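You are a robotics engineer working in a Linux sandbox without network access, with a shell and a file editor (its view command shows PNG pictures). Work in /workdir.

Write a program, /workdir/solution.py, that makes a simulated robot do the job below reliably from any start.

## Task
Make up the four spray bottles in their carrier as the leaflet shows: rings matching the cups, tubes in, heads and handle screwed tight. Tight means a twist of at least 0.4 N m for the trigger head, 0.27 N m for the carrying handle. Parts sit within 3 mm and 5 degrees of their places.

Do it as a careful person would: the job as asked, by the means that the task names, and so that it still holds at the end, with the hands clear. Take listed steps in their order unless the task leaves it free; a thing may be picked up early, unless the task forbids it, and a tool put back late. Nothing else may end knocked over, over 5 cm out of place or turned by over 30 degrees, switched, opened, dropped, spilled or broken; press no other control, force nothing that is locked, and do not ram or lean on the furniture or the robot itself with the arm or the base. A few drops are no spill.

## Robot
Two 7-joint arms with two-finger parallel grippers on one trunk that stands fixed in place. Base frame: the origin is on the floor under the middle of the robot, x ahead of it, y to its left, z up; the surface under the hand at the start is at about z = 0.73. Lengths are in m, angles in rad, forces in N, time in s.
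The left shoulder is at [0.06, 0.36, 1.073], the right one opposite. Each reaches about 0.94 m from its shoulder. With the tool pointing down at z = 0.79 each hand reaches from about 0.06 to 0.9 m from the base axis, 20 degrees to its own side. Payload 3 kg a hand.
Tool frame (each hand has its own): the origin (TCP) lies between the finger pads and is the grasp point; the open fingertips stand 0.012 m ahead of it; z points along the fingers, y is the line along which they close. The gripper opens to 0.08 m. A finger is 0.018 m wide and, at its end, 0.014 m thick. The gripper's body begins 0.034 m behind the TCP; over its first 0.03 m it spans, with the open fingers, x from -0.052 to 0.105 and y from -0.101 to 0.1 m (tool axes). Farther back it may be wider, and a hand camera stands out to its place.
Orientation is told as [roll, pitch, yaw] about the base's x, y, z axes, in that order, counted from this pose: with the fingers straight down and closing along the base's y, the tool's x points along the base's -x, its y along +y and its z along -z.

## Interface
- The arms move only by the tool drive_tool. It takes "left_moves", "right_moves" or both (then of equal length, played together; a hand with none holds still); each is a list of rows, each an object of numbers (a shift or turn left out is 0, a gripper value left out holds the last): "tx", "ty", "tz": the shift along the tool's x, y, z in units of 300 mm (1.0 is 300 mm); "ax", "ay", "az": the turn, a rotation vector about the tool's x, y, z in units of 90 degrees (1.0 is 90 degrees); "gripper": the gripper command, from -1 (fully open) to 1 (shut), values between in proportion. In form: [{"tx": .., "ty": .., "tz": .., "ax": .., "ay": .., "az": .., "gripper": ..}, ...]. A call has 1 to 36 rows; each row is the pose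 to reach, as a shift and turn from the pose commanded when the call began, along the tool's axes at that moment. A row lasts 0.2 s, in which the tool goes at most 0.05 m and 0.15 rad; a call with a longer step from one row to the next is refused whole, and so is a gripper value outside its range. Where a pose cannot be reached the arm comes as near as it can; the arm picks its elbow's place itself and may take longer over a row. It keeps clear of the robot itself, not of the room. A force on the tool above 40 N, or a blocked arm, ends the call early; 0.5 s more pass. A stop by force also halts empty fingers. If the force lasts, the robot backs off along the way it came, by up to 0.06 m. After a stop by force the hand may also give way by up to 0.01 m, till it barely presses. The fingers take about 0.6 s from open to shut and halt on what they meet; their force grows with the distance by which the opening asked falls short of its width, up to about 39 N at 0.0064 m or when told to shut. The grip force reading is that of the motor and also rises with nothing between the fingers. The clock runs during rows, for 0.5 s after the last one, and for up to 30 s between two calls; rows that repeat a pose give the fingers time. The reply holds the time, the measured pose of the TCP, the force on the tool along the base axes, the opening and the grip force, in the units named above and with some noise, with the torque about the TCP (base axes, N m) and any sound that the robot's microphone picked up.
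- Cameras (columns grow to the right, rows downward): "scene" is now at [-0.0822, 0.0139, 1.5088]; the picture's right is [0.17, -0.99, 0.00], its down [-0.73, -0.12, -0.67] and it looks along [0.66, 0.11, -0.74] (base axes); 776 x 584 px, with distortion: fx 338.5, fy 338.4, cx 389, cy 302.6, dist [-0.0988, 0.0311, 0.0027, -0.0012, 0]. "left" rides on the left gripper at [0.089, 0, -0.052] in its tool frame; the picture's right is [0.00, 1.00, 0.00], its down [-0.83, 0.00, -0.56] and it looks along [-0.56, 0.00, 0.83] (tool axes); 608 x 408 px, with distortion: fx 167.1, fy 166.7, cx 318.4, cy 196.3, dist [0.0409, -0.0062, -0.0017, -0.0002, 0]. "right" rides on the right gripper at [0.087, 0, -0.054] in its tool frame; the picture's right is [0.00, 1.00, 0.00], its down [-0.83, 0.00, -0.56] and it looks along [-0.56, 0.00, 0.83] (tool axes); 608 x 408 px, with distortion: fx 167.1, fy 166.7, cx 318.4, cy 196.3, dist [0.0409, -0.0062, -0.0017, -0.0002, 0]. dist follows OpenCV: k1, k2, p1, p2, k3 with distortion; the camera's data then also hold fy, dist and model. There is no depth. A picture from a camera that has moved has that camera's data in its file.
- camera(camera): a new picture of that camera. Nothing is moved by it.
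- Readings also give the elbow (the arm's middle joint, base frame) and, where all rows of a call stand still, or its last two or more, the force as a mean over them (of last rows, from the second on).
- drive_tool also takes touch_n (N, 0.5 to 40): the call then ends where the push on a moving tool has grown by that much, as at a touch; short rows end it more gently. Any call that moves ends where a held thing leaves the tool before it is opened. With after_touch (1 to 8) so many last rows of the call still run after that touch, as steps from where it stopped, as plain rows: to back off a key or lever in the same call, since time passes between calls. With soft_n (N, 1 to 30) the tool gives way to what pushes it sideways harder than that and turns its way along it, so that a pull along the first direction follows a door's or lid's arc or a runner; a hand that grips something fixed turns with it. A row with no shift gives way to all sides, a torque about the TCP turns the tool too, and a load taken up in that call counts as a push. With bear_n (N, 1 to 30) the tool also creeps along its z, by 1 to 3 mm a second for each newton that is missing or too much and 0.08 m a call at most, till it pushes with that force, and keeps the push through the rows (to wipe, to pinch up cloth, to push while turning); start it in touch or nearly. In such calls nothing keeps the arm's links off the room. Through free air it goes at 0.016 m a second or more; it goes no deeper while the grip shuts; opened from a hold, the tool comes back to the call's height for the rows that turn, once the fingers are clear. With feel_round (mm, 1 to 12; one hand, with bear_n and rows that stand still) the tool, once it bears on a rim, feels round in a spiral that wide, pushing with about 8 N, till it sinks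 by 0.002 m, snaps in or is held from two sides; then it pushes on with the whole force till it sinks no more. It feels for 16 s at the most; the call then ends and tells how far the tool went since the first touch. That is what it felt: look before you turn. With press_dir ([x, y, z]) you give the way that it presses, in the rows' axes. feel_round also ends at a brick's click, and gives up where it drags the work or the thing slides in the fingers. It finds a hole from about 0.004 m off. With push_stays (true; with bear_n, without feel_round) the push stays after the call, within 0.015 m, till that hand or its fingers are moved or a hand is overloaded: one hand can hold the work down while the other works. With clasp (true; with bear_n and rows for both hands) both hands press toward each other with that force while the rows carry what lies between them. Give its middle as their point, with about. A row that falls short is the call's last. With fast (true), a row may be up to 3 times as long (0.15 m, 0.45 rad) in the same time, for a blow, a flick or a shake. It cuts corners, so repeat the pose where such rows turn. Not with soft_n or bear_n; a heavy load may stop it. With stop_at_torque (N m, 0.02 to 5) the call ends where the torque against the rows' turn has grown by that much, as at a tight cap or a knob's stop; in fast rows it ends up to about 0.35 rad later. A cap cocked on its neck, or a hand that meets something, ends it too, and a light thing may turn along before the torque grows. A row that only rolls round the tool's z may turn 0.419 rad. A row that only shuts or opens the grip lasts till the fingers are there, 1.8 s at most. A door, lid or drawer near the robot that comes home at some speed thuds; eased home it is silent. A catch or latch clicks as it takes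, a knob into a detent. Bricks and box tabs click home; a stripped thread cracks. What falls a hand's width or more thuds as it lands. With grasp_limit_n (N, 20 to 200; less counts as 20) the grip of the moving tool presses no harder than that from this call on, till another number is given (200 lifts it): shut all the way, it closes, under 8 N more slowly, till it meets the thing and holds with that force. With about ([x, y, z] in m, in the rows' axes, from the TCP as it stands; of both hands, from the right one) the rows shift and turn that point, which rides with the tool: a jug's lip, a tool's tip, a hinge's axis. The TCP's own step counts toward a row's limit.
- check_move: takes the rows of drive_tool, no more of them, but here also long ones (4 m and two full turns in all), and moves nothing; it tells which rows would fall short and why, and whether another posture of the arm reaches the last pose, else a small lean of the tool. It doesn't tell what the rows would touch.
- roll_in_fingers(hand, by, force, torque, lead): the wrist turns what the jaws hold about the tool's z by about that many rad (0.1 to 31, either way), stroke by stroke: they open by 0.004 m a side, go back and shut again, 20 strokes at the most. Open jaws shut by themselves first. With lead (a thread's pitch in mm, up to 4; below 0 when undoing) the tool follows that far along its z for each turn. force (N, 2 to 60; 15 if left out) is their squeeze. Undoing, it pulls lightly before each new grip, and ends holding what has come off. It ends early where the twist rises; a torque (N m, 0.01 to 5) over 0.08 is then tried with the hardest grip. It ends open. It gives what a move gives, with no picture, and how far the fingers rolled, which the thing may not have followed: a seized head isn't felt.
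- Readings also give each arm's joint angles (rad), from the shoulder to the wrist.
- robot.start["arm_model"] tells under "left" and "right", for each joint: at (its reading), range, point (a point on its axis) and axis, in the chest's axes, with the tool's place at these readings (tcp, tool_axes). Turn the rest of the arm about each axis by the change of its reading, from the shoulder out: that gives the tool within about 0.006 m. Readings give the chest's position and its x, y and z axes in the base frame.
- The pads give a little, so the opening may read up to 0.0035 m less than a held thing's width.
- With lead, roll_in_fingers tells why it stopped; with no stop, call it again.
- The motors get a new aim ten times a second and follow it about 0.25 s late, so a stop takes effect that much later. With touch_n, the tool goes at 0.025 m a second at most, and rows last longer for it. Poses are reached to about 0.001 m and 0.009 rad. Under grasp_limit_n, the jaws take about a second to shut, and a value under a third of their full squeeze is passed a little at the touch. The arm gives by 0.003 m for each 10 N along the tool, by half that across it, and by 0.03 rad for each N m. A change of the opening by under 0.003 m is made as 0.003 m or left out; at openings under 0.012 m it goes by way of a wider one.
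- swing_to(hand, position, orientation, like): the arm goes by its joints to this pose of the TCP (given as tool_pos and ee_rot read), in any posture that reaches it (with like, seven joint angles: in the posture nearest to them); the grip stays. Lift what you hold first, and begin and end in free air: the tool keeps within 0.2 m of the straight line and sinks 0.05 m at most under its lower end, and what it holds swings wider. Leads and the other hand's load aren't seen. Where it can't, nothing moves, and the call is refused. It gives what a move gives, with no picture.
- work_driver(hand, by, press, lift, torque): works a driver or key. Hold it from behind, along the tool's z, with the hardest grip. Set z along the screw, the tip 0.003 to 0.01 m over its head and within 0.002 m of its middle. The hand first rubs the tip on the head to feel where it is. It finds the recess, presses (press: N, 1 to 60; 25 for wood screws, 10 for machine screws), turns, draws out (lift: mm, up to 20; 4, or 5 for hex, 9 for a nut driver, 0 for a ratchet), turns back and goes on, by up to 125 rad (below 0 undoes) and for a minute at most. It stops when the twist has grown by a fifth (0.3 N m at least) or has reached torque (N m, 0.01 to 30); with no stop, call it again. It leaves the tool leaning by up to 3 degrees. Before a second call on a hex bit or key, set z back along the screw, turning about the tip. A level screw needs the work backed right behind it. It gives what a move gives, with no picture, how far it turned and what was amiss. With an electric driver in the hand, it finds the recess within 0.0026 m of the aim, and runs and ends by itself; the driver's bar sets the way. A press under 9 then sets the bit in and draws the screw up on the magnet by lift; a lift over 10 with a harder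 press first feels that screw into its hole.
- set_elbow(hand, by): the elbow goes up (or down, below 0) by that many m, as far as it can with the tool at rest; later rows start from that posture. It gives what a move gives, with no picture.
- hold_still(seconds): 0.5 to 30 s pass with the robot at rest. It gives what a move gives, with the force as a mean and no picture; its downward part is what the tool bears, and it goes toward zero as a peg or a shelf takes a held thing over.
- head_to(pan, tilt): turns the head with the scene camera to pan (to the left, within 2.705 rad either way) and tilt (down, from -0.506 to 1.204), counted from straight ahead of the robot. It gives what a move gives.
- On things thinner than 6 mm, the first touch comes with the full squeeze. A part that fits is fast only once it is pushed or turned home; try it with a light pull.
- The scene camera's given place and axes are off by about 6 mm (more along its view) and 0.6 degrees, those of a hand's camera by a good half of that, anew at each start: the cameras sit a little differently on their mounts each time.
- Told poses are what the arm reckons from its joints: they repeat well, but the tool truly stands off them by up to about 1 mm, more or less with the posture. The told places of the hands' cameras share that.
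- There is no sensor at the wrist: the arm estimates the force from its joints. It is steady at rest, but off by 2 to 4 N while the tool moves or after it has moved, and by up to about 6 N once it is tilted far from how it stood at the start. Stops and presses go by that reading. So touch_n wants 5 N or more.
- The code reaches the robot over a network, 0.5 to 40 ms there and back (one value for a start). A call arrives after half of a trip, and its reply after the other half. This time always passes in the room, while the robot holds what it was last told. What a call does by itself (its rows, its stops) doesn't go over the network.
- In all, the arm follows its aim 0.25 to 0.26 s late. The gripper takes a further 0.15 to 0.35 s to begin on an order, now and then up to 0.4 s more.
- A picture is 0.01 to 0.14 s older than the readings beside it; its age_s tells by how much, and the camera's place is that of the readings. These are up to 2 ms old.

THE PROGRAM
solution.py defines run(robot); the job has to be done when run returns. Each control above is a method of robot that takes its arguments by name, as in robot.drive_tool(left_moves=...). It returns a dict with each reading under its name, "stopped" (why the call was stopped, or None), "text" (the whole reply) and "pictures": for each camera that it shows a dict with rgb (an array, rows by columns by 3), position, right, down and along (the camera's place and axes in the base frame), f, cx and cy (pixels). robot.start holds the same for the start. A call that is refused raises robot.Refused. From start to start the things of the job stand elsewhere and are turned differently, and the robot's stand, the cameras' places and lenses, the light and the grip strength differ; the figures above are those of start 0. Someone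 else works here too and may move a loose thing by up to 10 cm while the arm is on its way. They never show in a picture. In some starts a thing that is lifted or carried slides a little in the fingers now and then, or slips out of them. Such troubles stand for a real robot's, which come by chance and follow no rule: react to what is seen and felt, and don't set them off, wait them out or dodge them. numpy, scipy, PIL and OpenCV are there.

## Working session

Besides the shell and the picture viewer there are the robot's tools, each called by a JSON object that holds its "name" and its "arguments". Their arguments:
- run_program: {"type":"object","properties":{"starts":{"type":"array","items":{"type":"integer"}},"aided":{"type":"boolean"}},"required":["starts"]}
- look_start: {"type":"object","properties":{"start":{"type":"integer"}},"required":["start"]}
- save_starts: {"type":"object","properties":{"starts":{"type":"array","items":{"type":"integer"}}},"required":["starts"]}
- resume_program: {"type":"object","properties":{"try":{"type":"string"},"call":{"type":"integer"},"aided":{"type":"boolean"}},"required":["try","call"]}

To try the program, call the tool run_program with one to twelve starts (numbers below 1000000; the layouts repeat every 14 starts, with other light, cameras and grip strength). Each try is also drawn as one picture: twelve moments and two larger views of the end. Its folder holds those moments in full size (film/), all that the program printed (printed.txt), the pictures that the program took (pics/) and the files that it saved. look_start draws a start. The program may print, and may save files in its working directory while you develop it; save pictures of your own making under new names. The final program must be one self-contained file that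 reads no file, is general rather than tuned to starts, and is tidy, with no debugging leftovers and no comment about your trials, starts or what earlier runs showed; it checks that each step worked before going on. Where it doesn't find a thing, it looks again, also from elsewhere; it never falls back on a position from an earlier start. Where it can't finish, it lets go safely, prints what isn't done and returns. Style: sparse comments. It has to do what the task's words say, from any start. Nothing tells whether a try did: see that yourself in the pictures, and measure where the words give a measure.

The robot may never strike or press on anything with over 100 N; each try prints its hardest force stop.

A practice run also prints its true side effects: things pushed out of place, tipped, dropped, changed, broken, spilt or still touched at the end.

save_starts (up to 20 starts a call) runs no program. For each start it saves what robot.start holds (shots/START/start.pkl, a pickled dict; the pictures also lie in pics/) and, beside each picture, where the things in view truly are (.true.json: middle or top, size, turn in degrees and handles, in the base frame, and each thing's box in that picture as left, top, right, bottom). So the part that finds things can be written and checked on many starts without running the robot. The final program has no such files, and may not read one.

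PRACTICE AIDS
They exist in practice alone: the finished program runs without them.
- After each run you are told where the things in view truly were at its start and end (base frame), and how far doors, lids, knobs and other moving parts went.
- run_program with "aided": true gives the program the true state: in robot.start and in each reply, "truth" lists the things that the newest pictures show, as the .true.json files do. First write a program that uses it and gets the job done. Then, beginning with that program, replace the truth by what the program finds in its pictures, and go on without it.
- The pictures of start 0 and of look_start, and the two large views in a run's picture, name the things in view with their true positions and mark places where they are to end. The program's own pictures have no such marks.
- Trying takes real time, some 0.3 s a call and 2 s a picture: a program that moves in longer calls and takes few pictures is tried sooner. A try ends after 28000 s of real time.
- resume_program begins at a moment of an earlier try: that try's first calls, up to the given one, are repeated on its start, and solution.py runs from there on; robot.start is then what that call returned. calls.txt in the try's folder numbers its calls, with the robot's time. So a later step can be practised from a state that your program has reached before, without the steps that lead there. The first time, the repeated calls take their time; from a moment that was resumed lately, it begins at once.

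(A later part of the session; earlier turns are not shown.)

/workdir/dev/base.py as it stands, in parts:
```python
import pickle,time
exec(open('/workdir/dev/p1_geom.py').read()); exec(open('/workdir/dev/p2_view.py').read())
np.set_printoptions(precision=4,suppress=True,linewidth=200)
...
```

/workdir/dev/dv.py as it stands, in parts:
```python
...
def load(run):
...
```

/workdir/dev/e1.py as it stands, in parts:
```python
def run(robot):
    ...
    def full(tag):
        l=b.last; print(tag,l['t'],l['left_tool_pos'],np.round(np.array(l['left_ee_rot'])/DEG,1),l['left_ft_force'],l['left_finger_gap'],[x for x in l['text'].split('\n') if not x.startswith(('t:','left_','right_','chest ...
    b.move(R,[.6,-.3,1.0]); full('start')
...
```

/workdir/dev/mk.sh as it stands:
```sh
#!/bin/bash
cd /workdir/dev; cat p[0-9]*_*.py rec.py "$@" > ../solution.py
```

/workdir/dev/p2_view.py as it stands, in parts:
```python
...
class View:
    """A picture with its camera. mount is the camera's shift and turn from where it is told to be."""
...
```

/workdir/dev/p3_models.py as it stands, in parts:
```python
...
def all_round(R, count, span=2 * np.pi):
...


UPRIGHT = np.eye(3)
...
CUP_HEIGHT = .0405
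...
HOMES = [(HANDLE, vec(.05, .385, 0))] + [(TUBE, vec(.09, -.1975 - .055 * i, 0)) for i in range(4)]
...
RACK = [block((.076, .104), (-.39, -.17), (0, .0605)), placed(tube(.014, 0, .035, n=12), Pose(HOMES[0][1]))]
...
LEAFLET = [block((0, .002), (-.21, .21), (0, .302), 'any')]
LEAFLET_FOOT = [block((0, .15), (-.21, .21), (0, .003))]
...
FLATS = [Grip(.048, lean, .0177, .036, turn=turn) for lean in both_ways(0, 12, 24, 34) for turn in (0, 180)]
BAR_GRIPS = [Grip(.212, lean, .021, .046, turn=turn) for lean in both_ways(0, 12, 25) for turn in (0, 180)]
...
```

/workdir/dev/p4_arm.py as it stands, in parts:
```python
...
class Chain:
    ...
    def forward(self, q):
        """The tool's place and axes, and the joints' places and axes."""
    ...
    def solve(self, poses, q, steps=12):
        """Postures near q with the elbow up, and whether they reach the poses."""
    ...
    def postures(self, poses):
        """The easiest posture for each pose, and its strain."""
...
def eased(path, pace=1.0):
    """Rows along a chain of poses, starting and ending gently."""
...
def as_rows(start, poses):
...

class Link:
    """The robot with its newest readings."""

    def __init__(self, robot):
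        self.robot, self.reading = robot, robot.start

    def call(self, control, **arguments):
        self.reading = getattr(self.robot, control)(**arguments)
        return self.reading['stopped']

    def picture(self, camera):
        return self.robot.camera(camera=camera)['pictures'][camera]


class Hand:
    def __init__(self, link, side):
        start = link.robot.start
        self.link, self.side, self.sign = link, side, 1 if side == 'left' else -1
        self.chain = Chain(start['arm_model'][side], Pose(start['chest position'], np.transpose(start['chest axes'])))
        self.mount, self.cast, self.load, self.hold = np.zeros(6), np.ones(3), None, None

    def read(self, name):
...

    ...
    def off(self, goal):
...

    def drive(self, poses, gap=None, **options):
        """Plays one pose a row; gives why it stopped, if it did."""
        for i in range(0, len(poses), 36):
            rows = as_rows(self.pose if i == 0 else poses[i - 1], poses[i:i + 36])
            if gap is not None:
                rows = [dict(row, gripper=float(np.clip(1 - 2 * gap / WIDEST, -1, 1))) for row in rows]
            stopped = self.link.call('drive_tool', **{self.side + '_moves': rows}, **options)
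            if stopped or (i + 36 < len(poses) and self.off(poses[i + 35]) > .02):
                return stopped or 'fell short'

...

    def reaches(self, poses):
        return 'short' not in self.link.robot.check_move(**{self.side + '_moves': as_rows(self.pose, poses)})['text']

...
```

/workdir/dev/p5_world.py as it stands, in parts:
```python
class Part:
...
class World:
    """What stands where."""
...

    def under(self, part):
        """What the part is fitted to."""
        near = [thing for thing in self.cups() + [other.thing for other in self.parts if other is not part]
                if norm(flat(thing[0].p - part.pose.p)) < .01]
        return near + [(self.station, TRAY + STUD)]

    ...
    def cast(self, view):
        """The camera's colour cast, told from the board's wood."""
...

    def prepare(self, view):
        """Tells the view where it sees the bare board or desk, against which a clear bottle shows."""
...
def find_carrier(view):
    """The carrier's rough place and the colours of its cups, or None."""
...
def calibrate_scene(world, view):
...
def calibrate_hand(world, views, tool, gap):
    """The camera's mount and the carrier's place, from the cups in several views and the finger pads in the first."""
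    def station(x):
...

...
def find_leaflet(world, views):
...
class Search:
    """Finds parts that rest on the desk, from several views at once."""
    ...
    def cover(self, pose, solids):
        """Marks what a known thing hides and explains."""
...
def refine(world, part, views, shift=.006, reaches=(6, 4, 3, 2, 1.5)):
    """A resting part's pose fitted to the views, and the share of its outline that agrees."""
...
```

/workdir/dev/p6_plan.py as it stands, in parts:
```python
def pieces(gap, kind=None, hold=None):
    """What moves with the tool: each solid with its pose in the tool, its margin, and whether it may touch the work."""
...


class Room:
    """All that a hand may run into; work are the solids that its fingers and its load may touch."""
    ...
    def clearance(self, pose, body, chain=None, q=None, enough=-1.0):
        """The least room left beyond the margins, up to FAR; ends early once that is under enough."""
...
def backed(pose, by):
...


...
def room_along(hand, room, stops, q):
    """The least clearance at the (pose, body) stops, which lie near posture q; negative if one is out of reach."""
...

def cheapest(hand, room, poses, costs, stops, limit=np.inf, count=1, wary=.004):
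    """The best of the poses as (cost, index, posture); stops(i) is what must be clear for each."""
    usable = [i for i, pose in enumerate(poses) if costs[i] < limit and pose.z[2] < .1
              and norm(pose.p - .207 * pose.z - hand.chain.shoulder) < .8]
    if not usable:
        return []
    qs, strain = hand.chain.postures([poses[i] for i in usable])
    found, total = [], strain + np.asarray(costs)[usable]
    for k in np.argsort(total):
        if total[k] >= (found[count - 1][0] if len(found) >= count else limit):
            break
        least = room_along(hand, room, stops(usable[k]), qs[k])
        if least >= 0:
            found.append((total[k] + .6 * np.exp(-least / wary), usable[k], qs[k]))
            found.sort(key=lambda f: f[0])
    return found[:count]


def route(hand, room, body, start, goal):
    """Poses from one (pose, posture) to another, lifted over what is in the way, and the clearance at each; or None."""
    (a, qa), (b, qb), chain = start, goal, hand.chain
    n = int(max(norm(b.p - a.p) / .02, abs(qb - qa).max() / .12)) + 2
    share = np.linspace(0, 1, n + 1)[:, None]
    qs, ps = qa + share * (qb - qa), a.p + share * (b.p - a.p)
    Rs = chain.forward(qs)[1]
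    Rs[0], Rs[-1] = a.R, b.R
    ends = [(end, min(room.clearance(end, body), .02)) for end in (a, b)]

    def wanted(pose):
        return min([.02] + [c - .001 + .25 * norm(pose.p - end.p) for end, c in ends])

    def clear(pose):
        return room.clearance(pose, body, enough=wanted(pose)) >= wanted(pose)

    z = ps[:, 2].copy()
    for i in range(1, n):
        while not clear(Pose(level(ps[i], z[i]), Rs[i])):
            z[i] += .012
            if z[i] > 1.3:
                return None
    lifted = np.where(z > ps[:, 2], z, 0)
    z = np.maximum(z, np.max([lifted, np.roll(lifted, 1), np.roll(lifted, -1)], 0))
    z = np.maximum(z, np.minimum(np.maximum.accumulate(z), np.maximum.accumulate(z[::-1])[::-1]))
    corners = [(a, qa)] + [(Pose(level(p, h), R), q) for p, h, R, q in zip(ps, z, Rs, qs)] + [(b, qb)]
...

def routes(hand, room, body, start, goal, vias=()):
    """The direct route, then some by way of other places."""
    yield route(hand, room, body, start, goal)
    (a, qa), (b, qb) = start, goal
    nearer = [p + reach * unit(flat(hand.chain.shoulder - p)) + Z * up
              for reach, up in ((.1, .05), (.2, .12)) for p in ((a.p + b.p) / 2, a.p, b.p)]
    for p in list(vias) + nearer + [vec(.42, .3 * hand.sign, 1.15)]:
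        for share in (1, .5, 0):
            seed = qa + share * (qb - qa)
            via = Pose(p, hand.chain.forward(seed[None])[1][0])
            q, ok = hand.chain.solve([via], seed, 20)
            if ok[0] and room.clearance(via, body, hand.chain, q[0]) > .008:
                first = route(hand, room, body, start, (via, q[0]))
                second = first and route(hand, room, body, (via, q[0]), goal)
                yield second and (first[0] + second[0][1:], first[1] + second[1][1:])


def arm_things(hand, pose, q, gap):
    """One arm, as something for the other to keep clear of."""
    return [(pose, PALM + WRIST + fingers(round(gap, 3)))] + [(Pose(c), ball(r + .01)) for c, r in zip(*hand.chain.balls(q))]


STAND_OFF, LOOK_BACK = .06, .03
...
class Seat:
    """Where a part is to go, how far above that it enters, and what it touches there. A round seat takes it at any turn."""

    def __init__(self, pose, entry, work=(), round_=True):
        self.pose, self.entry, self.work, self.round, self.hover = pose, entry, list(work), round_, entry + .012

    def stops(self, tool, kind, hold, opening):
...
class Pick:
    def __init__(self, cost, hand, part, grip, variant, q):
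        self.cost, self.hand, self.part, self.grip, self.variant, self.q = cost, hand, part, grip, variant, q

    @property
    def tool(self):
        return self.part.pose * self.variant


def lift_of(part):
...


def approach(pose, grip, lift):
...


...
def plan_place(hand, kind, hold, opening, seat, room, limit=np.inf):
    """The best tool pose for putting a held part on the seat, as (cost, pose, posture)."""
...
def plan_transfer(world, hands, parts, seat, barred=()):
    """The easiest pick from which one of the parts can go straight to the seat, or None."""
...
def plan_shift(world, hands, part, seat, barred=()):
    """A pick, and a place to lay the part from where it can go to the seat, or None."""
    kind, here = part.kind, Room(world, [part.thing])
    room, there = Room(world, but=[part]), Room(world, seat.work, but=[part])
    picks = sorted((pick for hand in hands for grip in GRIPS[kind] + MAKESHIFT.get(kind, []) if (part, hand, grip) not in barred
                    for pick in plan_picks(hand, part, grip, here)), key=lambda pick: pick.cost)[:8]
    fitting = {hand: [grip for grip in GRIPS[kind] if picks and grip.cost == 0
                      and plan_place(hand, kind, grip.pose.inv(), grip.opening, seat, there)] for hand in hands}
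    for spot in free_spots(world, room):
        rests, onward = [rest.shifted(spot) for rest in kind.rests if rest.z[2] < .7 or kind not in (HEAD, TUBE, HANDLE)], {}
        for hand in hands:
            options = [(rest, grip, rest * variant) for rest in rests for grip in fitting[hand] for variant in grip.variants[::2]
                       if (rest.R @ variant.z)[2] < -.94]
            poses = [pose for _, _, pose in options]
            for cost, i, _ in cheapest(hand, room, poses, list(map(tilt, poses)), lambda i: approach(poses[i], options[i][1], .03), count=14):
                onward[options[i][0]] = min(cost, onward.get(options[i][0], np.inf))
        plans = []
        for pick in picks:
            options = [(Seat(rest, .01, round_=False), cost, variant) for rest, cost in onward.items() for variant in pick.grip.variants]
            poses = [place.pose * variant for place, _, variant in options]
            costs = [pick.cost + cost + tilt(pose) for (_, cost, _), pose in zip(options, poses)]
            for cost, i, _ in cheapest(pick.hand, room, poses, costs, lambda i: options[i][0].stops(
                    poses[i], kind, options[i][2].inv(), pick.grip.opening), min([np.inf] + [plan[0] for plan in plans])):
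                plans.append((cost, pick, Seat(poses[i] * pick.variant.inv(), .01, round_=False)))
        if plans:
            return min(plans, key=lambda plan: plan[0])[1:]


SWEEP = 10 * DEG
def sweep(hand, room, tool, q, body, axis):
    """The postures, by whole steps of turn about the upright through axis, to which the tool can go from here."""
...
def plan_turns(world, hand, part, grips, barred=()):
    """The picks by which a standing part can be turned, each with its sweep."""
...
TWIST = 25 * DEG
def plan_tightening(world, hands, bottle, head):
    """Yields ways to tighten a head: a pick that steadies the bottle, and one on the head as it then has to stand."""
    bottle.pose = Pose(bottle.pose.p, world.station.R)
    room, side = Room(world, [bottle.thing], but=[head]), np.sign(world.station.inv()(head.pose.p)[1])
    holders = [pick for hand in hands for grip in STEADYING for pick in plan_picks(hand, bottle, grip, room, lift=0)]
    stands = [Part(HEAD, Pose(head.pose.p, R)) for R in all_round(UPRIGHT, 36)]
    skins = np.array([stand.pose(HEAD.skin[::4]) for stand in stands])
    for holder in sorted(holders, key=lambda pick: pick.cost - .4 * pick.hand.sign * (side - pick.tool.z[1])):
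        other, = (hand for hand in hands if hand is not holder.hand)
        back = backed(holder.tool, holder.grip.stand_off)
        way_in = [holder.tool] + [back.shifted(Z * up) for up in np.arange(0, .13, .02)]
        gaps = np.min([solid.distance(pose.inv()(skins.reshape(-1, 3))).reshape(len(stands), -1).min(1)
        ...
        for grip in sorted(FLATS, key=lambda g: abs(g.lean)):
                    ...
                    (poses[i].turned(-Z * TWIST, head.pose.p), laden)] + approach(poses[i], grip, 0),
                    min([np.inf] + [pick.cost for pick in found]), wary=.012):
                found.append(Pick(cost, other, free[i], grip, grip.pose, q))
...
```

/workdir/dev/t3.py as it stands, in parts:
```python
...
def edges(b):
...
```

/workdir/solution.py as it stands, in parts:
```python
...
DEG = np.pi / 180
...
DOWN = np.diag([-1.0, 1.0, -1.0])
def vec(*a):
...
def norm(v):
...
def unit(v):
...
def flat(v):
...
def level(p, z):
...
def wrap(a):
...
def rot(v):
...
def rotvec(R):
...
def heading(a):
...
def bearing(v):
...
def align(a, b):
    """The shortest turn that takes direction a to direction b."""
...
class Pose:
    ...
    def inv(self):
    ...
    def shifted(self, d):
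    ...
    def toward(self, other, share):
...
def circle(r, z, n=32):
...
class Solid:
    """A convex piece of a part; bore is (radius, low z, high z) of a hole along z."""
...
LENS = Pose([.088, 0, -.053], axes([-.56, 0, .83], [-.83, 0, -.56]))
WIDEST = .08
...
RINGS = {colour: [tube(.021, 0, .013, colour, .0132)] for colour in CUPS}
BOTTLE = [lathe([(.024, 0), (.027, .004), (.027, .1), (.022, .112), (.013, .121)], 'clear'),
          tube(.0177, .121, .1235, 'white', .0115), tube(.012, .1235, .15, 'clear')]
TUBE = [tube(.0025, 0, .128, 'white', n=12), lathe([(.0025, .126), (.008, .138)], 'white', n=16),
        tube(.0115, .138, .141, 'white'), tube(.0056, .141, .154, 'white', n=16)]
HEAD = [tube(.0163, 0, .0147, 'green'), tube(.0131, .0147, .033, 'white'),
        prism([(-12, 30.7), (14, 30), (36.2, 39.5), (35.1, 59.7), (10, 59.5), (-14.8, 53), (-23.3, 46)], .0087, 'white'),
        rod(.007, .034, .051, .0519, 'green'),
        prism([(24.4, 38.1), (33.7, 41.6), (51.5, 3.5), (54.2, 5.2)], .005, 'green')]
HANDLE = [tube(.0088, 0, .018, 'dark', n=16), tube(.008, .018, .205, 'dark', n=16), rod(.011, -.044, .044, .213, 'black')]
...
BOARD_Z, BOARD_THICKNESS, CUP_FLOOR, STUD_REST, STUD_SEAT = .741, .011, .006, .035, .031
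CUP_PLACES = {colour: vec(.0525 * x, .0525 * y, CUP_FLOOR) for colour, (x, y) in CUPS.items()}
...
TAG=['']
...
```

```bash
cd /workdir/dev && python3 - <<'E'
import re
def sub(f,a,b,n=1):
    s=open(f).read(); assert s.count(a)>=1,(f,a); open(f,'w').write(s.replace(a,b) if n==0 else s.replace(a,b,n))
sub('p2_view.py','''    @property
    def pose(self):
        return self.told *''','''    def balance(self, cast):
        self.rgb, self.maps = self.rgb / np.float32(cast), {}

    @property
    def pose(self):
        return self.told *''')
sub('p4_arm.py','''        self.mount, self.cast, self.load, self.hold = np.zeros(6), np.ones(3), None, None
''','''        self.mount, self.cast, self.aim = np.zeros(6), np.ones(3), self.pose
        self.rest, self.load, self.hold, self.taken = Pose([.3, .36 * self.sign, 1.22], DOWN), None, None, None
''')
s=open('p4_arm.py').read()
i=s.index('    def drive(self'); j=s.index('    def reaches(self')
s=s[:i]+'''    def drive(self, poses, gap=None, loaded=False, **options):
        """Plays one pose a row and gives why it stopped, if it did. A loaded arm stands off its aim, which then counts."""
        self.aim = self.aim if loaded else self.pose
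        for i in range(0, len(poses), 36):
            rows = as_rows(self.aim, poses[i:i + 36])
            if gap is not None:
                rows = [dict(row, gripper=float(np.clip(1 - 2 * gap / WIDEST, -1, 1))) for row in rows]
            stopped = self.link.call('drive_tool', **{self.side + '_moves': rows}, **options)
            stopped = stopped or ('out of reach' in self.link.reading['text'] and 'out of reach')
            self.aim = self.pose if stopped else poses[i + len(rows) - 1]
            if stopped:
                return stopped

    def line(self, goal, within=.0015, pace=1.0, **options):
        """Goes straight to the pose, and corrects what is left."""
        for _ in range(3):
            stopped = self.drive(eased([self.pose, goal], pace), **options)
            if stopped or self.off(goal) < within:
                return stopped

    def grip(self, gap):
        self.drive([self.aim], gap, True)
        return self.gap

    def twist(self):
        """The torque about the upright, as a mean of several readings."""
        found = []
        for _ in range(3):
            self.link.call('hold_still', seconds=.5)
            found.append([self.link.reading[side + '_torque'][2] for side in ('left', 'right')])
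        return np.mean(found, 0)

'''+s[j:]
s=s.replace('''        return 'short' not in self.link.robot.check_move(**{self.side + '_moves': as_rows(self.pose, poses)})['text']''','''        rows = as_rows(self.pose, poses[::-len(poses) // 36][::-1])
        return 'short' not in self.link.robot.check_move(**{self.side + '_moves': rows})['text']''')
i=s.index('    def twist(self'); j=s.index('    def reaches(self')
s=s[:i]+s[j:]
s=s.replace('''    def picture(self, camera):''','''    def twists(self):
        """Each hand's torque about the upright, as a mean of several readings."""
        found = []
        for _ in range(3):
            self.call('hold_still', seconds=.5)
            found.append([self.reading[side + '_torque'][2] for side in SIDES])
        return dict(zip(SIDES, np.mean(found, 0)))

    def picture(self, camera):''').replace('''class Link:''','''SIDES = ('left', 'right')


class Link:''')
open('p4_arm.py','w').write(s)
sub('p6_plan.py','Seat(poses[i] * pick.variant.inv(), .01','Seat(poses[i] * pick.grip.pose.inv(), .01')
sub('p6_plan.py','''def route(hand, room, body, start, goal):
    """Poses from one (pose, posture) to another, lifted over what is in the way, and the clearance at each; or None."""''','''def route(hand, room, body, start, goal, floor):
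    """Poses from one (pose, posture) to another, lifted over what is in the way, and the clearance at each; or None."""''')
sub('p6_plan.py','''    z = ps[:, 2].copy()
''','''    z = np.maximum(ps[:, 2], floor)
''')
s=open('p6_plan.py').read()
i=s.index('def routes('); j=s.index('def arm_things')
s=s[:i]+'''def routes(hand, room, body, start, goal, floor):
    """The direct route, high if it can be, then some by way of other places."""
    yield from (route(hand, room, body, start, goal, z) for z in sorted({floor, 0}, reverse=True))
    (a, qa), (b, qb) = start, goal
    nearer = [p + reach * unit(flat(hand.chain.shoulder - p)) + Z * up
              for reach, up in ((.1, .05), (.2, .12)) for p in ((a.p + b.p) / 2, a.p, b.p)]
    for p in nearer + [vec(.42, .3 * hand.sign, 1.15)]:
        for share in (1, .5, 0):
            seed = qa + share * (qb - qa)
            via = Pose(p, hand.chain.forward(seed[None])[1][0])
            q, ok = hand.chain.solve([via], seed, 20)
            if ok[0] and room.clearance(via, body, hand.chain, q[0]) > .008:
                first = route(hand, room, body, start, (via, q[0]), 0)
                second = first and route(hand, room, body, (via, q[0]), goal, 0)
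                yield second and (first[0] + second[0][1:], first[1] + second[1][1:])


'''+s[j:]
s=s.replace('''    found, total = [], strain + np.asarray(costs)[usable]
''','''    found, total = [], strain + [costs[i] + 2 * max(0, -hand.sign * poses[i].p[1]) for i in usable]
''')
s=s.replace('''def cheapest(hand, room, poses, costs, stops, limit=np.inf, count=1, wary=.004):''','''def cheapest(hand, room, poses, costs, stops, limit=np.inf, count=1):''').replace('np.exp(-least / wary)','np.exp(-least / .004)').replace('''for pick in found]), wary=.012):''','''for pick in found])):''')
open('p6_plan.py','w').write(s)
E
cat >> p5_world.py <<'E'


@lru_cache(None)
def plain(kind):
    """A part's solids for a close view, in which clear plastic shows by its edges."""
    return [Solid(s.verts, 'any', s.bore) if s.colour == 'clear' else s for s in kind.solids]


def refine_hold(view, tool, kind, hold):
    """How a part lies in the fingers, where it can slide and swing between the pads, and the share that agrees."""
    def pose(x):
        return Pose(x[:3], rot(x[3:6])) * hold * Pose(R=rot(Z * x[6]))

    def attempt(start):
        x, agreement, _ = fit(start, [.006, .0004, .006, .008, .15, .008, .05],
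                              lambda x: [(view, tool * pose(x), plain(kind), [])], (9, 6, 4, 3, 2, 1.5))
        return agreement, pose(x)

    best = attempt(np.zeros(7))
    if best[0] < .55:
        starts = [vec(x, 0, z, 0, swing, 0, 0) for x, z in ((0, 0), (0, .007), (.007, 0), (-.007, 0)) for swing in (0, .2, -.2, .45, -.45)]
        best = max([(best[0] + .08, best[1])] + [attempt(start) for start in starts[1:]], key=lambda found: found[0])
    return best[1], best[0]


def refine_marks(view, marks, others):
    """The common shift of some things from where they are thought to be, and the share that agrees."""
    def sights(x):
        moved = [(pose.shifted(x), solids) for pose, solids in marks]
        return [(view, *mark, others + [m for m in moved if m is not mark]) for mark in moved]

    return fit(np.zeros(3), [.002, .002, .0005], sights, (5, 3, 2, 1.5))[:2]
E
cat > p7_rig.py <<'E'


class Trouble(Exception):
    """Something went otherwise than planned."""


def eye_at(eye, yaw, pitch=0):
    R = rot(Z * yaw * DEG) @ rot(Y * pitch * DEG) @ DOWN
    return Pose(eye - R @ LENS.p, R)


def creep(start, goal, step):
    n = int(norm(goal.p - start.p) / step) + 1
    return [start.toward(goal, (i + 1) / n) for i in range(n)]


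def arc(pose, axis, start, end, step=.13, pitch=0.0):
    """Poses turned about the upright through axis, following a thread of that pitch."""
    return [pose.turned(Z * a, axis).shifted(Z * pitch * (a - start) / (2 * np.pi))
            for a in np.linspace(start, end, int(abs(end - start) / step) + 2)[1:]]


SET = [(HANDLE, 1), (TUBE, 4), (HEAD, 4)] + [(ring, 1) for ring in RINGS.values()] + [(BOTTLE, 4)]
OUTLOOKS = {'left': [(-.15, .22), (.05, .28), (0, .5)], 'right': [(-.15, -.03), (-.15, -.3), (.02, -.28)]}


class Rig:
    """Both hands and the cameras, with what is known of the place."""

    def __init__(self, robot):
        self.link = Link(robot)
        self.hands = [Hand(self.link, side) for side in SIDES]
        self.world, self.mount, self.cast, self.surveys = None, np.zeros(6), np.ones(3), 0

    def other(self, hand):
        return self.hands[hand is self.hands[0]]

    def room(self, hand, work=(), but=()):
        other = self.other(hand)
        return Room(self.world, work, but, arm_things(other, other.pose, other.joints, other.gap))

    def check(self, hand, stopped, doing):
        """Raises Trouble if the held part is gone or the move was stopped."""
        if hand.load and (hand.gap < hand.taken.grip.width - .004 or 'left the tool' in (stopped or '')):
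            name, hand.load = hand.load.kind.name, None
            raise Trouble(f'the {name} slipped out of the fingers')
        if stopped:
            raise Trouble(f'{doing}: {stopped}')

    def line(self, hand, goal, within=.0015, pace=.5, **options):
        self.check(hand, hand.line(goal, within, pace, **options), f'moving the {hand.side} hand')

    def travel(self, hand, goal, seed, gap=None, work=(), alone=True):
        """Takes the hand to a pose near the posture seed, clear of all that is known."""
        if alone:
            self.park(self.other(hand))
        room, q = self.room(hand, work), hand.chain.solve([goal], seed)[0][0]
        body = pieces(hand.gap, hand.load.kind, hand.hold) if hand.load else pieces(max(hand.gap, gap or 0))
        loose = [part for part in self.world.parts if part.state == 'loose' and part.upright and part.kind is BOTTLE]
        floor = BOARD_Z + .19 if loose and not hand.load and norm(flat(goal.p - hand.pose.p)) > .04 else 0
        for path, rooms in filter(None, routes(hand, room, body, (hand.pose, hand.joints), (goal, q), floor)):
            if hand.reaches(path[1:]):
                ways = unit(np.diff([pose.p for pose in path], axis=0))
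                bends = np.r_[1, np.sum(ways[1:] * ways[:-1], 1), 1] < .7
                pace = np.clip(np.array(rooms) / .03, .3, .75 if hand.load else 1) * np.where(bends, .6, 1)
                self.check(hand, hand.drive(eased(path, np.minimum(pace[1:], pace[:-1])), gap), f'moving the {hand.side} hand')
                return hand.off(goal) > .004 and self.line(hand, goal)
        raise Trouble(f'the {hand.side} hand finds no way')

    def park(self, hand):
        if hand.off(hand.rest) > .02:
            self.travel(hand, hand.rest, hand.chain.postures([hand.rest])[0][0], alone=False)

    def look(self, hand):
        return self.world.prepare(hand.look())

    def scene(self):
        return View(self.link.picture('scene'), self.mount, cast=self.cast)

    def look_at(self, hand, point, height, back=.12, yaw=0):
        """A view down on the point, or None if the hand can't get there."""
        options = [(turn, pitch, nearer) for turn in (0, 30, -30, 60, -60) for pitch in (10, -5, -20) for nearer in (0, .08, .16)]
        poses = [eye_at(point + Z * height - heading((yaw + turn) * DEG) * (back + nearer), yaw + turn, pitch) for turn, pitch, nearer in options]
        costs = [(abs(turn) + abs(pitch - 10)) * DEG / 2 + 4 * nearer for turn, pitch, nearer in options]
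        for _, i, q in cheapest(hand, Room(self.world), poses, costs, lambda i: [(poses[i], pieces(WIDEST + .02))], count=2):
            try:
                self.travel(hand, poses[i], q, WIDEST)
                return self.look(hand)
            except Trouble:
                pass

    def find_bearings(self):
        """Finds the carrier and the leaflet, and how the cameras sit on their mounts."""
        for hand in self.hands:
            hand.line(Pose(level(hand.pose.p, max(1.15, hand.pose.p[2])), DOWN), .01, gap=WIDEST)
            hand.line(hand.rest, .01)
        for pan, down in ((0, .85), (.25, .8), (-.25, .8), (0, 1.0)):
            self.link.call('head_to', pan=pan, tilt=down)
            scene = self.scene()
            self.world = find_carrier(scene)
            if self.world:
                break
        else:
            raise Trouble('the carrier is not to be seen')
        world, stations, views = self.world, [], []
        self.cast = world.cast(scene)
        scene.balance(self.cast)
        for hand in self.hands:
            middle, shots = world.station.p, []
            self.line(hand, Pose(level(middle - .05 * X, 1.1), DOWN), .01, 1)
            for eye, yaw in (((-.03, -.08, .26), 70), ((-.03, .08, .26), -70), ((-.08, 0, .25), 0)):
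                self.line(hand, eye_at(middle + eye, yaw), .01, 1)
                shots.insert(0, hand.look())
            hand.cast = world.cast(shots[0])
            for view in shots:
                view.balance(hand.cast)
            hand.mount, world.station, agreement = calibrate_hand(world, shots, hand.pose, hand.gap)
            log('calibrated', hand.side, hand.mount, world.station.p, agreement)
            if agreement < .4:
                raise Trouble('the cups are not where they seemed to be')
            stations, views = stations + [world.station], views + shots
            self.line(hand, Pose(level(middle - .05 * X, 1.1), DOWN), .01, 1)
            self.line(hand, hand.rest, .01, 1)
        world.station = stations[0].toward(stations[1], .5)
        world.station.p[2] = BOARD_Z
        self.mount = calibrate_scene(world, scene)
        world.leaflet = find_leaflet(world, [scene] + views)
        world.parts = [Part(kind, world.station * Pose(place), 'home') for kind, place in HOMES]

    def survey(self):
        """Finds anew all parts that are not yet fitted, each time from somewhat other places."""
        world, views = self.world, []
        height, yaw = ((.36, 0), (.34, 35), (.34, -35))[self.surveys % 3]
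        self.surveys += 1
        for hand in self.hands:
            views += [self.look_at(hand, world.station([x, y, 0]), height, yaw=yaw) for x, y in OUTLOOKS[hand.side]]
            self.park(hand)
        views = [world.prepare(self.scene())] + [view for view in views if view]
        world.parts = [part for part in world.parts if part.state == 'fitted']
        for kind, place in HOMES:
            if world.count(kind) < dict(SET)[kind]:
                homes = [Part(kind, world.station * Pose(place, R), 'home') for R in all_round(UPRIGHT, 4 if kind is HANDLE else 1, np.pi)]
                part = homes[0]
                part.pose, agreement = max((refine(world, home, views, .003) for home in homes), key=lambda found: found[1])
                log('home', kind.name, part.pose.p, agreement)
                if agreement > .35:
                    world.parts.append(part)
        search = Search(world, views)
        for kind, count in SET:
            while world.count(kind) < count:
                _, part, score, agreement = search.best(kind)
                log('found', kind.name, part.middle, part.pose.z, score, agreement)
                if score < .35 or agreement < .3:
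                    break
                world.parts.append(part)
                search.cover(*part.thing)

    def confirm(self, hand, part):
        """Looks at a part from where the hand is, and corrects its pose."""
        pose, agreement = refine(self.world, part, [self.look(hand)], .004, (10, 7, 5, 3, 2, 1.5))
        log('confirm', part.kind.name, pose(part.kind.middle), pose(part.kind.middle) - part.middle, rotvec(pose.R @ part.pose.R.T) / DEG, agreement)
        if agreement < .3:
            raise Trouble(f'the {part.kind.name} is not where it was')
        part.pose = pose

    def close_on(self, pick, look=True, alone=True):
        """Brings the fingers round a part and shuts them."""
        hand, part, grip = pick.hand, pick.part, pick.grip
        self.travel(hand, backed(pick.tool, grip.stand_off), pick.q, grip.opening, alone=alone)
        if look:
            before = pick.tool
            self.confirm(hand, part)
            if norm(pick.tool.p - before.p) > .005:
                self.line(hand, backed(pick.tool, grip.stand_off))
                self.confirm(hand, part)
            if room_along(hand, Room(self.world, [part.thing]), approach(pick.tool, grip, 0), hand.joints) < -.002:
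                raise Trouble(f'the {part.kind.name} lies otherwise than it seemed')
        if abs(hand.gap - grip.opening) > .003:
            hand.grip(grip.opening)
        self.line(hand, backed(pick.tool, min(.03, grip.stand_off)), .001)
        hand.taken = pick
        stopped = hand.line(pick.tool, .001, .12, touch_n=8)
        log('at grip', part.kind.name, hand.pose.p - pick.tool.p, stopped)
        if stopped and hand.off(pick.tool) > .003:
            raise Trouble(f'the fingers met something on their way to the {part.kind.name}')
        gap = hand.grip(0)
        log('gap', gap, grip.width)
        if abs(gap - grip.width) > .003:
            raise Trouble(f'the fingers did not close on the {part.kind.name} as expected')

    def pick_up(self, pick):
        hand, part = pick.hand, pick.part
        self.close_on(pick)
        self.world.parts.remove(part)
        hand.load, hand.hold = part, pick.grip.pose.inv()
        self.line(hand, hand.pose.shifted(Z * lift_of(part)), .005, .3)

    def release(self, hand, by=None):
        """Opens the fingers, and backs them out the way they came."""
        grip, hand.taken, hand.load = hand.taken.grip, None, None
        hand.grip(grip.opening)
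        self.line(hand, backed(hand.pose, by or grip.stand_off), .005, .3)

    def hover(self, hand, seat):
        """Carries the held part to where the camera sees both it and the seat; gives the tool's pose for the seat."""
        plan = plan_place(hand, hand.load.kind, hand.hold, hand.taken.grip.opening, seat, self.room(hand, seat.work))
        if not plan:
            raise Trouble(f'the {hand.load.kind.name} can not be put in place as it is held')
        self.travel(hand, backed(plan[1].shifted(Z * seat.hover), LOOK_BACK), plan[2])
        return plan[1]

    def lay_down(self, hand, seat):
        """Lowers the held part till it touches, and lets go."""
        part, tool = hand.load, self.hover(hand, seat)
        self.line(hand, tool.shifted(Z * seat.hover), .001)
        self.check(hand, None, hand.drive(creep(hand.pose, tool.shifted(-Z * .003), .002), touch_n=6))
        part.pose, part.state = seat.pose, 'loose'
        self.world.parts.append(part)
        self.release(hand)

    def sight(self, hand, seat, tool):
        """Sees how the part lies in the fingers and where the seat is; gives the tool's pose that brings them together."""
        view, kind = self.look(hand), hand.load.kind
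        hold, agreement = refine_hold(view, hand.pose, kind, hand.hold)
        log('hold', kind.name, (hold.p - hand.hold.p), rotvec(hold.R @ hand.hold.R.T) / DEG, agreement)
        if agreement > .3:
            hand.hold = hold
        others = [part.thing for part in self.world.parts if part.kind is not BOTTLE and all(part.pose is not pose for pose, _ in seat.marks)]
        shift, agreement = refine_marks(view, seat.marks, others + [(hand.pose * hand.hold, kind.solids)])
        log('marks', shift, agreement)
        R = tool.R @ hand.hold.R
        return Pose(seat.pose.p + flat(shift) * (agreement > .25), align(R[:, 2], Z) @ R) * hand.hold.inv()

    def insert(self, hand, seat, tool):
        """Lowers the held part into the seat by touch; tells whether it went all the way."""
        start = tool.shifted(Z * (seat.entry + .004))
        self.line(hand, start, .0006, .3)
        entered, nearly = tool.shifted(Z * (seat.entry - .004)), tool.shifted(Z * min(.004, seat.entry - .004))
        rows = creep(start, entered, .002) + creep(entered, nearly, .005) + creep(nearly, tool.shifted(-Z * .005), .0015)
        stopped = hand.drive(rows, touch_n=7)
        left = hand.pose.p[2] - tool.p[2]
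        log('insert', left, hand.pose.p - tool.p, hand.read('ft_force'), stopped)
        self.check(hand, stopped if 'left the tool' in (stopped or '') else None, '')
        if left > .0028:
            self.line(hand, Pose(level(hand.pose.p, start.p[2]), hand.pose.R), .005, .3)
        return left <= .0028

    def put(self, hand, seat):
        """Sets the held part on the seat, looking again and feeling round where it doesn't go in; keeps hold of it."""
        for reach in (0, .002, .0035):
            for _ in range(3):
                planned = self.hover(hand, seat)
                tool = self.sight(hand, seat, planned)
                if norm(tool.p - planned.p) < .006 and norm(rotvec(tool.R @ planned.R.T)) < 4 * DEG:
                    break
            self.line(hand, tool.shifted(Z * seat.hover), .005, .3)
            for offset in [0 * X] + list(circle(reach, 0, 6) if reach else []):
                if self.insert(hand, seat, tool.shifted(offset)):
                    pose = hand.pose * hand.hold
                    hand.load.pose = Pose(level(pose.p, seat.pose.p[2]), align(pose.z, Z) @ pose.R)
                    hand.load.state = 'fitted'
                    self.world.parts.append(hand.load)
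                    part, hand.load = hand.load, None
                    return part
            self.line(hand, tool.shifted(Z * seat.hover), .005, .3)
        raise Trouble(f'the {hand.load.kind.name} does not go into its place')

    def clear_hands(self):
        """Lays down or lets go of whatever the hands have."""
        for hand in self.hands:
            if hand.load:
                part = hand.load
                self.lay_down(hand, Seat(hand.taken.tool * hand.taken.grip.pose.inv(), lift_of(part) - .012,
                                         [(self.world.station, RACK)], False))
            elif hand.taken:
                self.release(hand)
E
cat > p8_job.py <<'E'


HEAD_PITCH, HANDLE_PITCH = .003, .00125
HEAD_TWIST, HANDLE_TWIST = .75, .5


class Job(Rig):
    """The leaflet's steps."""

    def __init__(self, robot):
        super().__init__(robot)
        self.stacks, self.barred, self.failures = [{} for _ in CUP_PLACES], set(), {}

    def steps(self):
        """Each step as its name, its method and that method's arguments."""
        names = [f'{colour} cup' for colour in self.world.colours]
        steps = [(f'bottle in the {names[i]}', self.fit_bottle, i) for i in (1, 0, 3, 2)]
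        steps += [(f'ring at the {names[i]}', self.fit_ring, i) for i in range(4)]
        steps += [(f'tube at the {names[i]}', self.fit_tube, i) for i in range(4)]
        for i in range(4):
            steps += [(f'head at the {names[i]}', self.fit_head, i), (f'head screwed down at the {names[i]}', self.run_down, i),
                      (f'head tight at the {names[i]}', self.tighten, i), (f'nozzle outward at the {names[i]}', self.aim_nozzle, i)]
        return steps + [('handle on, and tight', self.fit_handle)]

    def persist(self, step, *arguments):
        """Tries a step several times, looking over the desk anew after each trouble."""
        for attempt in range(6):
            try:
                if attempt:
                    self.clear_hands()
                    self.survey()
                return step(*arguments)
            except (Trouble, self.link.robot.Refused) as trouble:
                print('trying again:', trouble)
        raise Trouble('it failed time and again')

    def bring(self, kind, pose, entry, marks):
        """Takes a part of that kind to its place; gives it and the hand, which still holds it."""
        world = self.world
        seat = Seat(pose, entry, world.under(Part(kind, pose)), marks=marks)
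        parts = [part for part in world.parts if part.kind is kind and part.state != 'fitted']
        if not parts:
            raise Trouble(f'no {kind.name} is to be seen')
        pick = plan_transfer(world, self.hands, parts, seat, self.barred)
        if not pick:
            shift = next(filter(None, (plan_shift(world, self.hands, part, seat, self.barred) for part in parts)), None)
            if shift:
                log('shift', kind.name, shift[1].pose.p)
                self.pick_up(shift[0])
                self.lay_down(shift[0].hand, shift[1])
                pick = plan_transfer(world, self.hands, parts, seat, self.barred)
        if not pick:
            raise Trouble(f'no hand can take the {kind.name}')
        log('pick', kind.name, pick.hand.side, pick.part.middle, pick.grip.lean, pick.grip.width, pick.cost)
        self.pick_up(pick)
        return self.put(pick.hand, seat), pick.hand

    def fit(self, i, kind, pose, entry, marks):
        part, hand = self.bring(kind, pose, entry, marks)
        PRESS(self, hand, part)
        self.release(hand)
        self.stacks[i][kind] = part
        return part, hand

    def neck(self, i, height):
        return Pose(self.stacks[i][BOTTLE].pose.p + Z * height, self.world.station.R)

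    def fit_bottle(self, i):
        cups = self.world.cups()
        self.fit(i, BOTTLE, cups[i][0], CUP_HEIGHT, cups)

    def fit_ring(self, i):
        self.fit(i, RINGS[self.world.colours[i]], self.neck(i, .1205), .031, [(self.stacks[i][BOTTLE].pose, plain(BOTTLE)[1:])])

    def fit_tube(self, i):
        self.fit(i, TUBE, self.neck(i, .012), .139, [self.stacks[i][RINGS[self.world.colours[i]]].thing])

    def fit_head(self, i):
        head, hand = self.fit(i, HEAD, self.neck(i, .144), .023, [(self.stacks[i][TUBE].pose, TUBE.solids[2:])])
        self.confirm(hand, head)

    def grip_to_turn(self, part, grips, worth):
        """Grips a standing part in the way whose sweep is worth most; gives the hand and its least and greatest turn."""
        part.pose = Pose(part.pose.p, align(part.pose.z, Z) @ part.pose.R)
        options = [(pick, min(steps) * SWEEP, max(steps) * SWEEP) for hand in self.hands
                   for pick, steps in plan_turns(self.world, hand, part, grips, self.barred)]
        if not options:
            raise Trouble(f'no hand can turn the {part.kind.name}')
        pick, low, high = max(options, key=lambda o: worth(o[1], o[2]) - .5 * o[0].cost)
        log('turn grip', pick.hand.side, pick.grip.lean, low / DEG, high / DEG)
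        self.close_on(pick)
        return pick.hand, low, high

    def follow(self, hand, part):
        """Notes where the hand has turned a part to."""
        pose = hand.pose * hand.taken.grip.pose.inv()
        part.pose = Pose(level(part.pose.p, pose.p[2]), align(pose.z, Z) @ pose.R)

    def run_down(self, i):
        """Screws a head down: pressed, the bottle stands still; eased, it turns back with the head."""
        head = self.stacks[i][HEAD]
        hand, low, high = self.grip_to_turn(head, FLATS, lambda low, high: min(high - low, 4))
        start, axis, at, turned, sunk = hand.pose, head.pose.p, 0, 0, 0
        while turned < 830 * DEG or (sunk < .005 and turned < 1700 * DEG):
            eased_, pressed = start.shifted(Z * (.001 - sunk)), start.shifted(-Z * (.005 + sunk))
            rows = arc(eased_, axis, at, at) * 2 + arc(eased_, axis, at, high) + arc(eased_, axis, high, high)
            rows += arc(pressed, axis, high, high) * 2 + arc(pressed, axis, high, low, pitch=HEAD_PITCH)
            self.check(hand, hand.drive(rows, loaded=True), 'screwing the head on')
            at, turned, sunk = low, turned + high - low, start.p[2] - hand.pose.p[2]
            log('stroke', turned / DEG, sunk, hand.read('ft_force'), hand.read('torque'), hand.gap)
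        hand.drive([start.turned(Z * at, axis).shifted(-Z * sunk)] * 2, loaded=True)
        self.follow(hand, head)
        head.pose.p[2] = self.neck(i, .138).p[2]
        self.release(hand)
        if sunk < .004:
            raise Trouble('the head does not screw down')

    def turn_head(self, head, yaw):
        """Turns a head to that bearing; its bottle goes along."""
        for _ in range(4):
            turn = wrap(yaw - bearing(head.pose.R[:, 0]))
            if abs(turn) < 3 * DEG:
                return
            ways = lambda low, high: [(abs(way - np.clip(way, low, high)), np.clip(way, low, high)) for way in (turn, turn - np.sign(turn) * 2 * np.pi)]
            hand, low, high = self.grip_to_turn(head, FLATS, lambda low, high: -4 * min(ways(low, high))[0])
            turn = wrap(yaw - bearing(head.pose.R[:, 0]))
            rows = arc(hand.pose.shifted(Z * .001), head.pose.p, 0, min(ways(low, high))[1])
            self.check(hand, hand.drive(rows[:1] + rows + [rows[-1]] + [rows[-1].shifted(-Z * .001)]), 'turning the head')
            self.follow(hand, head)
            self.release(hand)
        raise Trouble('the head can not be turned that far')

    def tighten(self, i):
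        """One hand holds the bottle while the other twists the head."""
        head = self.stacks[i][HEAD]
        holder, twister = next(plan_tightening(self.world, self.hands, self.stacks[i][BOTTLE], head), (None, None))
        if not holder:
            raise Trouble('the hands can not both get at the bottle')
        log('tighten', holder.hand.side, holder.grip.lean, bearing(-holder.tool.z) / DEG, bearing(twister.part.pose.R[:, 0]) / DEG, twister.grip.lean)
        self.turn_head(head, bearing(twister.part.pose.R[:, 0]))
        twister.part, hand = head, twister.hand
        self.close_on(holder, look=False)
        self.close_on(twister, alone=False)
        start = hand.pose
        for _ in range(8):
            zero, at = self.link.twists(), 0
            while at > -TWIST + DEG:
                if at == 0:
                    hand.drive(arc(start, head.pose.p, 0, -TWIST, 2 * DEG), loaded=True, stop_at_torque=.6)
                    at = min(rotvec(hand.aim.R @ start.R.T)[2], -DEG)
                else:
                    hand.drive(arc(start, head.pose.p, at, max(at - 4 * DEG, -TWIST), 2 * DEG), loaded=True)
                    at -= 4 * DEG
                now = self.link.twists()
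                twist = (now[hand.side] - zero[hand.side] - now[holder.hand.side] + zero[holder.hand.side]) / 2
                log('twist', at / DEG, twist, now, zero)
                if twist > HEAD_TWIST:
                    self.follow(hand, head)
                    self.release(hand)
                    self.park(hand)
                    return self.release(holder.hand)
            holder.hand.grip(holder.grip.opening)
            hand.drive(eased([hand.aim, start], .5), loaded=True)
            holder.hand.grip(0)
        raise Trouble('the head does not come tight')

    def aim_nozzle(self, i):
        try:
            self.turn_head(self.stacks[i][HEAD], bearing(self.world.station.R[:, 1] * CUP_PLACES[i][1]))
        except Trouble as trouble:
            print('the nozzle stays as it is:', trouble)
            self.clear_hands()

    def fit_handle(self):
        world = self.world
        handle = next((part for part in world.parts if part.kind is HANDLE and part.state == 'fitted'), None)
        if handle:
            hand, low, high = self.grip_to_turn(handle, BAR_GRIPS, lambda low, high: -low)
        else:
            handle, hand = self.bring(HANDLE, world.station * Pose(Z * .035), .012, world.cups())
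            steps = sweep(hand, Room(world, world.under(handle), [handle]), hand.pose, hand.joints, pieces(hand.gap, HANDLE, hand.hold), handle.pose.p)
            self.check(hand, hand.drive(arc(hand.pose, handle.pose.p, 0, max(steps) * SWEEP)), 'turning the handle back')
            low = (min(steps) - max(steps)) * SWEEP
        turned = 0
        while turned < 6 * 2 * np.pi:
            start, zero = hand.pose, self.link.twists()[hand.side]
            pressed = start.shifted(-Z * .003)
            stopped = hand.drive([pressed] * 2 + arc(pressed, handle.pose.p, 0, low, .06, HANDLE_PITCH), stop_at_torque=.45)
            twist = self.link.twists()[hand.side] - zero
            turned -= low
            log('handle', turned / DEG, hand.pose.p, rotvec(hand.pose.R @ start.R.T) / DEG, hand.read('ft_force'), twist, stopped)
            self.follow(hand, handle)
            self.release(hand, .035)
            if twist > .38:
                return
            hand, low, high = self.grip_to_turn(handle, BAR_GRIPS, lambda low, high: -low)
        raise Trouble('the handle does not come tight')


def run(robot):
    job, left = Job(robot), ['everything']
    try:
        job.find_bearings()
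        job.survey()
        steps = job.steps()
        left = [step[0] for step in steps]
        for step in steps:
            job.persist(*step[1:])
            left.pop(0)
    except (Trouble, robot.Refused) as trouble:
        print('stopping:', trouble)
    try:
        job.clear_hands()
        for hand in job.hands:
            job.park(hand)
    except (Trouble, robot.Refused) as trouble:
        print('the hands are not clear:', trouble)
    print('not done: ' + '; '.join(left) if left else 'done')
E
python3 - <<'E'
def sub(f,a,b):
    s=open(f).read(); assert a in s,(f,a); open(f,'w').write(s.replace(a,b,1))
sub('/workdir/dev/p6_plan.py','''    def __init__(self, pose, entry, work=(), round_=True):
        self.pose, self.entry, self.work, self.round, self.hover = pose, entry, list(work), round_, entry + .012
''','''    def __init__(self, pose, entry, work=(), round_=True, marks=()):
        self.pose, self.entry, self.hover = pose, entry, entry + .012
        self.work, self.round, self.marks = list(work), round_, list(marks)
''')
sub('/workdir/dev/p5_world.py','''    def under(self, part):''','''    def count(self, kind):
        return sum(part.kind is kind for part in self.parts)

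    def under(self, part):''')
E
cat > rec.py <<'E'


import pickle, time, os, traceback
np.set_printoptions(precision=4, suppress=True, linewidth=250)
CALLS = [0]; T0 = time.time(); LINK = []; TAG = ['']; KEEP = True
KINDS = {k.name: k for k, _ in SET}
def log(*a):
    f = lambda x: round(float(x), 4) if isinstance(x, (float, np.floating)) else {k: f(v) for k, v in x.items()} if isinstance(x, dict) else x[:70] if isinstance(x, str) else x
    print(f'[{CALLS[0]} p{NPIC[0]} t{LINK[0].reading["t"]:.0f}]', *map(f, a), flush=True)
NPIC = [0]
class Counting:
    def __init__(s, r): s.r = r; s.start = r.start; s.Refused = r.Refused
    def __getattr__(s, n):
        def call(**k):
            CALLS[0] += 1
            return getattr(s.r, n)(**k)
        return call
def _rec(self, camera):
    r = self.robot.camera(camera=camera); pic = dict(r['pictures'][camera]); rd = self.reading
    pic.update(cam=camera, truth=r.get('truth'), tag=TAG[0], t=rd['t'], reading={k: v for k, v in rd.items() if k not in ('pictures', 'arm_model', 'text', 'truth')})
    if camera != 'scene':
        pic['pose'] = (np.array(rd[camera + '_tool_pos']), Rotation.from_euler('xyz', rd[camera + '_ee_rot']).as_matrix() @ DOWN); pic['gap'] = rd[camera + '_finger_gap']
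    pic['state'] = state(JOB[0])
    if KEEP: pickle.dump(pic, open('shots.pkl', 'ab'))
    NPIC[0] += 1
    return pic
Link.picture = _rec
JOB = []
def state(job):
    w = job.world
    if not w: return None
    P = lambda p: (p.p.copy(), p.R.copy())
    return dict(call=CALLS[0], station=P(w.station), colours=w.colours, leaflet=[P(p) for p, _ in w.leaflet], parts=[(p.kind.name, P(p.pose), p.state) for p in w.parts],
                stacks=[{k.name: w.parts.index(p) for k, p in s.items() if p in w.parts} for s in job.stacks], scene=(job.mount, job.cast),
                hands=[(h.mount, h.cast, h.load and h.load.kind.name, h.hold and P(h.hold)) for h in job.hands])
def restore(job, s):
    w = job.world = World(Pose(*s['station']), s['colours'])
    w.leaflet = [(Pose(*p), m) for p, m in zip(s['leaflet'], (LEAFLET, LEAFLET_FOOT))]
    w.parts = [Part(KINDS[k], Pose(*p), st) for k, p, st in s['parts']]
    job.stacks = [{KINDS[k]: w.parts[i] for k, i in st.items()} for st in s['stacks']]
    job.mount, job.cast = s['scene']; job.surveys = 1
    for h, v in zip(job.hands, s['hands']): h.mount, h.cast = v[:2]
_init = Job.__init__
def _jinit(self, robot):
    _init(self, robot); JOB[:] = [self]; LINK[:] = [self.link]
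Job.__init__ = _jinit
_persist = Job.persist; STEP = [0]
def _p(self, step, *a):
    TAG[0] = f'{step.__name__}{a}'
    log('=== step', STEP[0], TAG[0], 'cpu %.0f wall %.0f' % (time.process_time(), time.time() - T0))
    pickle.dump((STEP[0], state(self), self.link.robot.start['arm_model']), open('states.pkl', 'ab')); STEP[0] += 1
    return _persist(self, step, *a)
Job.persist = _p
_run = run; RESUME = None; LAST = 99
def run(robot):
    import warnings; warnings.simplefilter('ignore')
    if RESUME:
        import glob
        f = open(glob.glob(f'/workdir/runs/{RESUME[0]}*')[0] + '/states.pkl', 'rb')
        while True:
            n, s, model = pickle.load(f)
            if n == RESUME[1]: break
        robot.start.setdefault('arm_model', model)
        STEP[0] = n; CALLS[0] = s['call']
        Job.find_bearings = lambda self: restore(self, s)
        _survey = Job.survey
        def first(self): Job.survey = _survey
        Job.survey = first
    _steps = Job.steps; n0 = STEP[0]
    Job.steps = lambda self: _steps(self)[n0:LAST]
    _run(Counting(robot))
    log('end', 'cpu %.0f wall %.0f' % (time.process_time(), time.time() - T0))
def PRESS(job, hand, part): pass
E
cat > x1.py <<'E'
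def PRESS(job, hand, part):
    if part.kind is HEAD or len([p for p in job.world.parts if p.kind.name[-4:]==part.kind.name[-4:] and p.state=='fitted'])>1: return
    s=hand.pose
    for d in (.002,.004,.006,.008,0):
        hand.drive([s.shifted(-Z*d)]*3,loaded=True); log('press',d,hand.pose.p[2]-s.p[2],hand.read('ft_force'),[l for l in job.link.reading['text'].split('\n') if 'sound' in l or 'click' in l or 'heard' in l])
E
bash mk.sh x1.py; python3 -c "import ast;ast.parse(open('/workdir/solution.py').read())"; head -5 ../runs/018_start0/calls.txt | cut -c1-200; sed -n 8,14p ../runs/018_start0/calls.txt | cut -c1-200
```

```text
1 1.5 s drive_tool
2 3.9 s drive_tool
3 5.2 s drive_tool
4 8.3 s drive_tool
5 8.3 s camera
8 13.6 s camera
9 16.3 s drive_tool
10 16.3 s camera
11 20.8 s drive_tool
12 20.8 s camera
13 23.6 s drive_tool
14 25.9 s drive_tool
```

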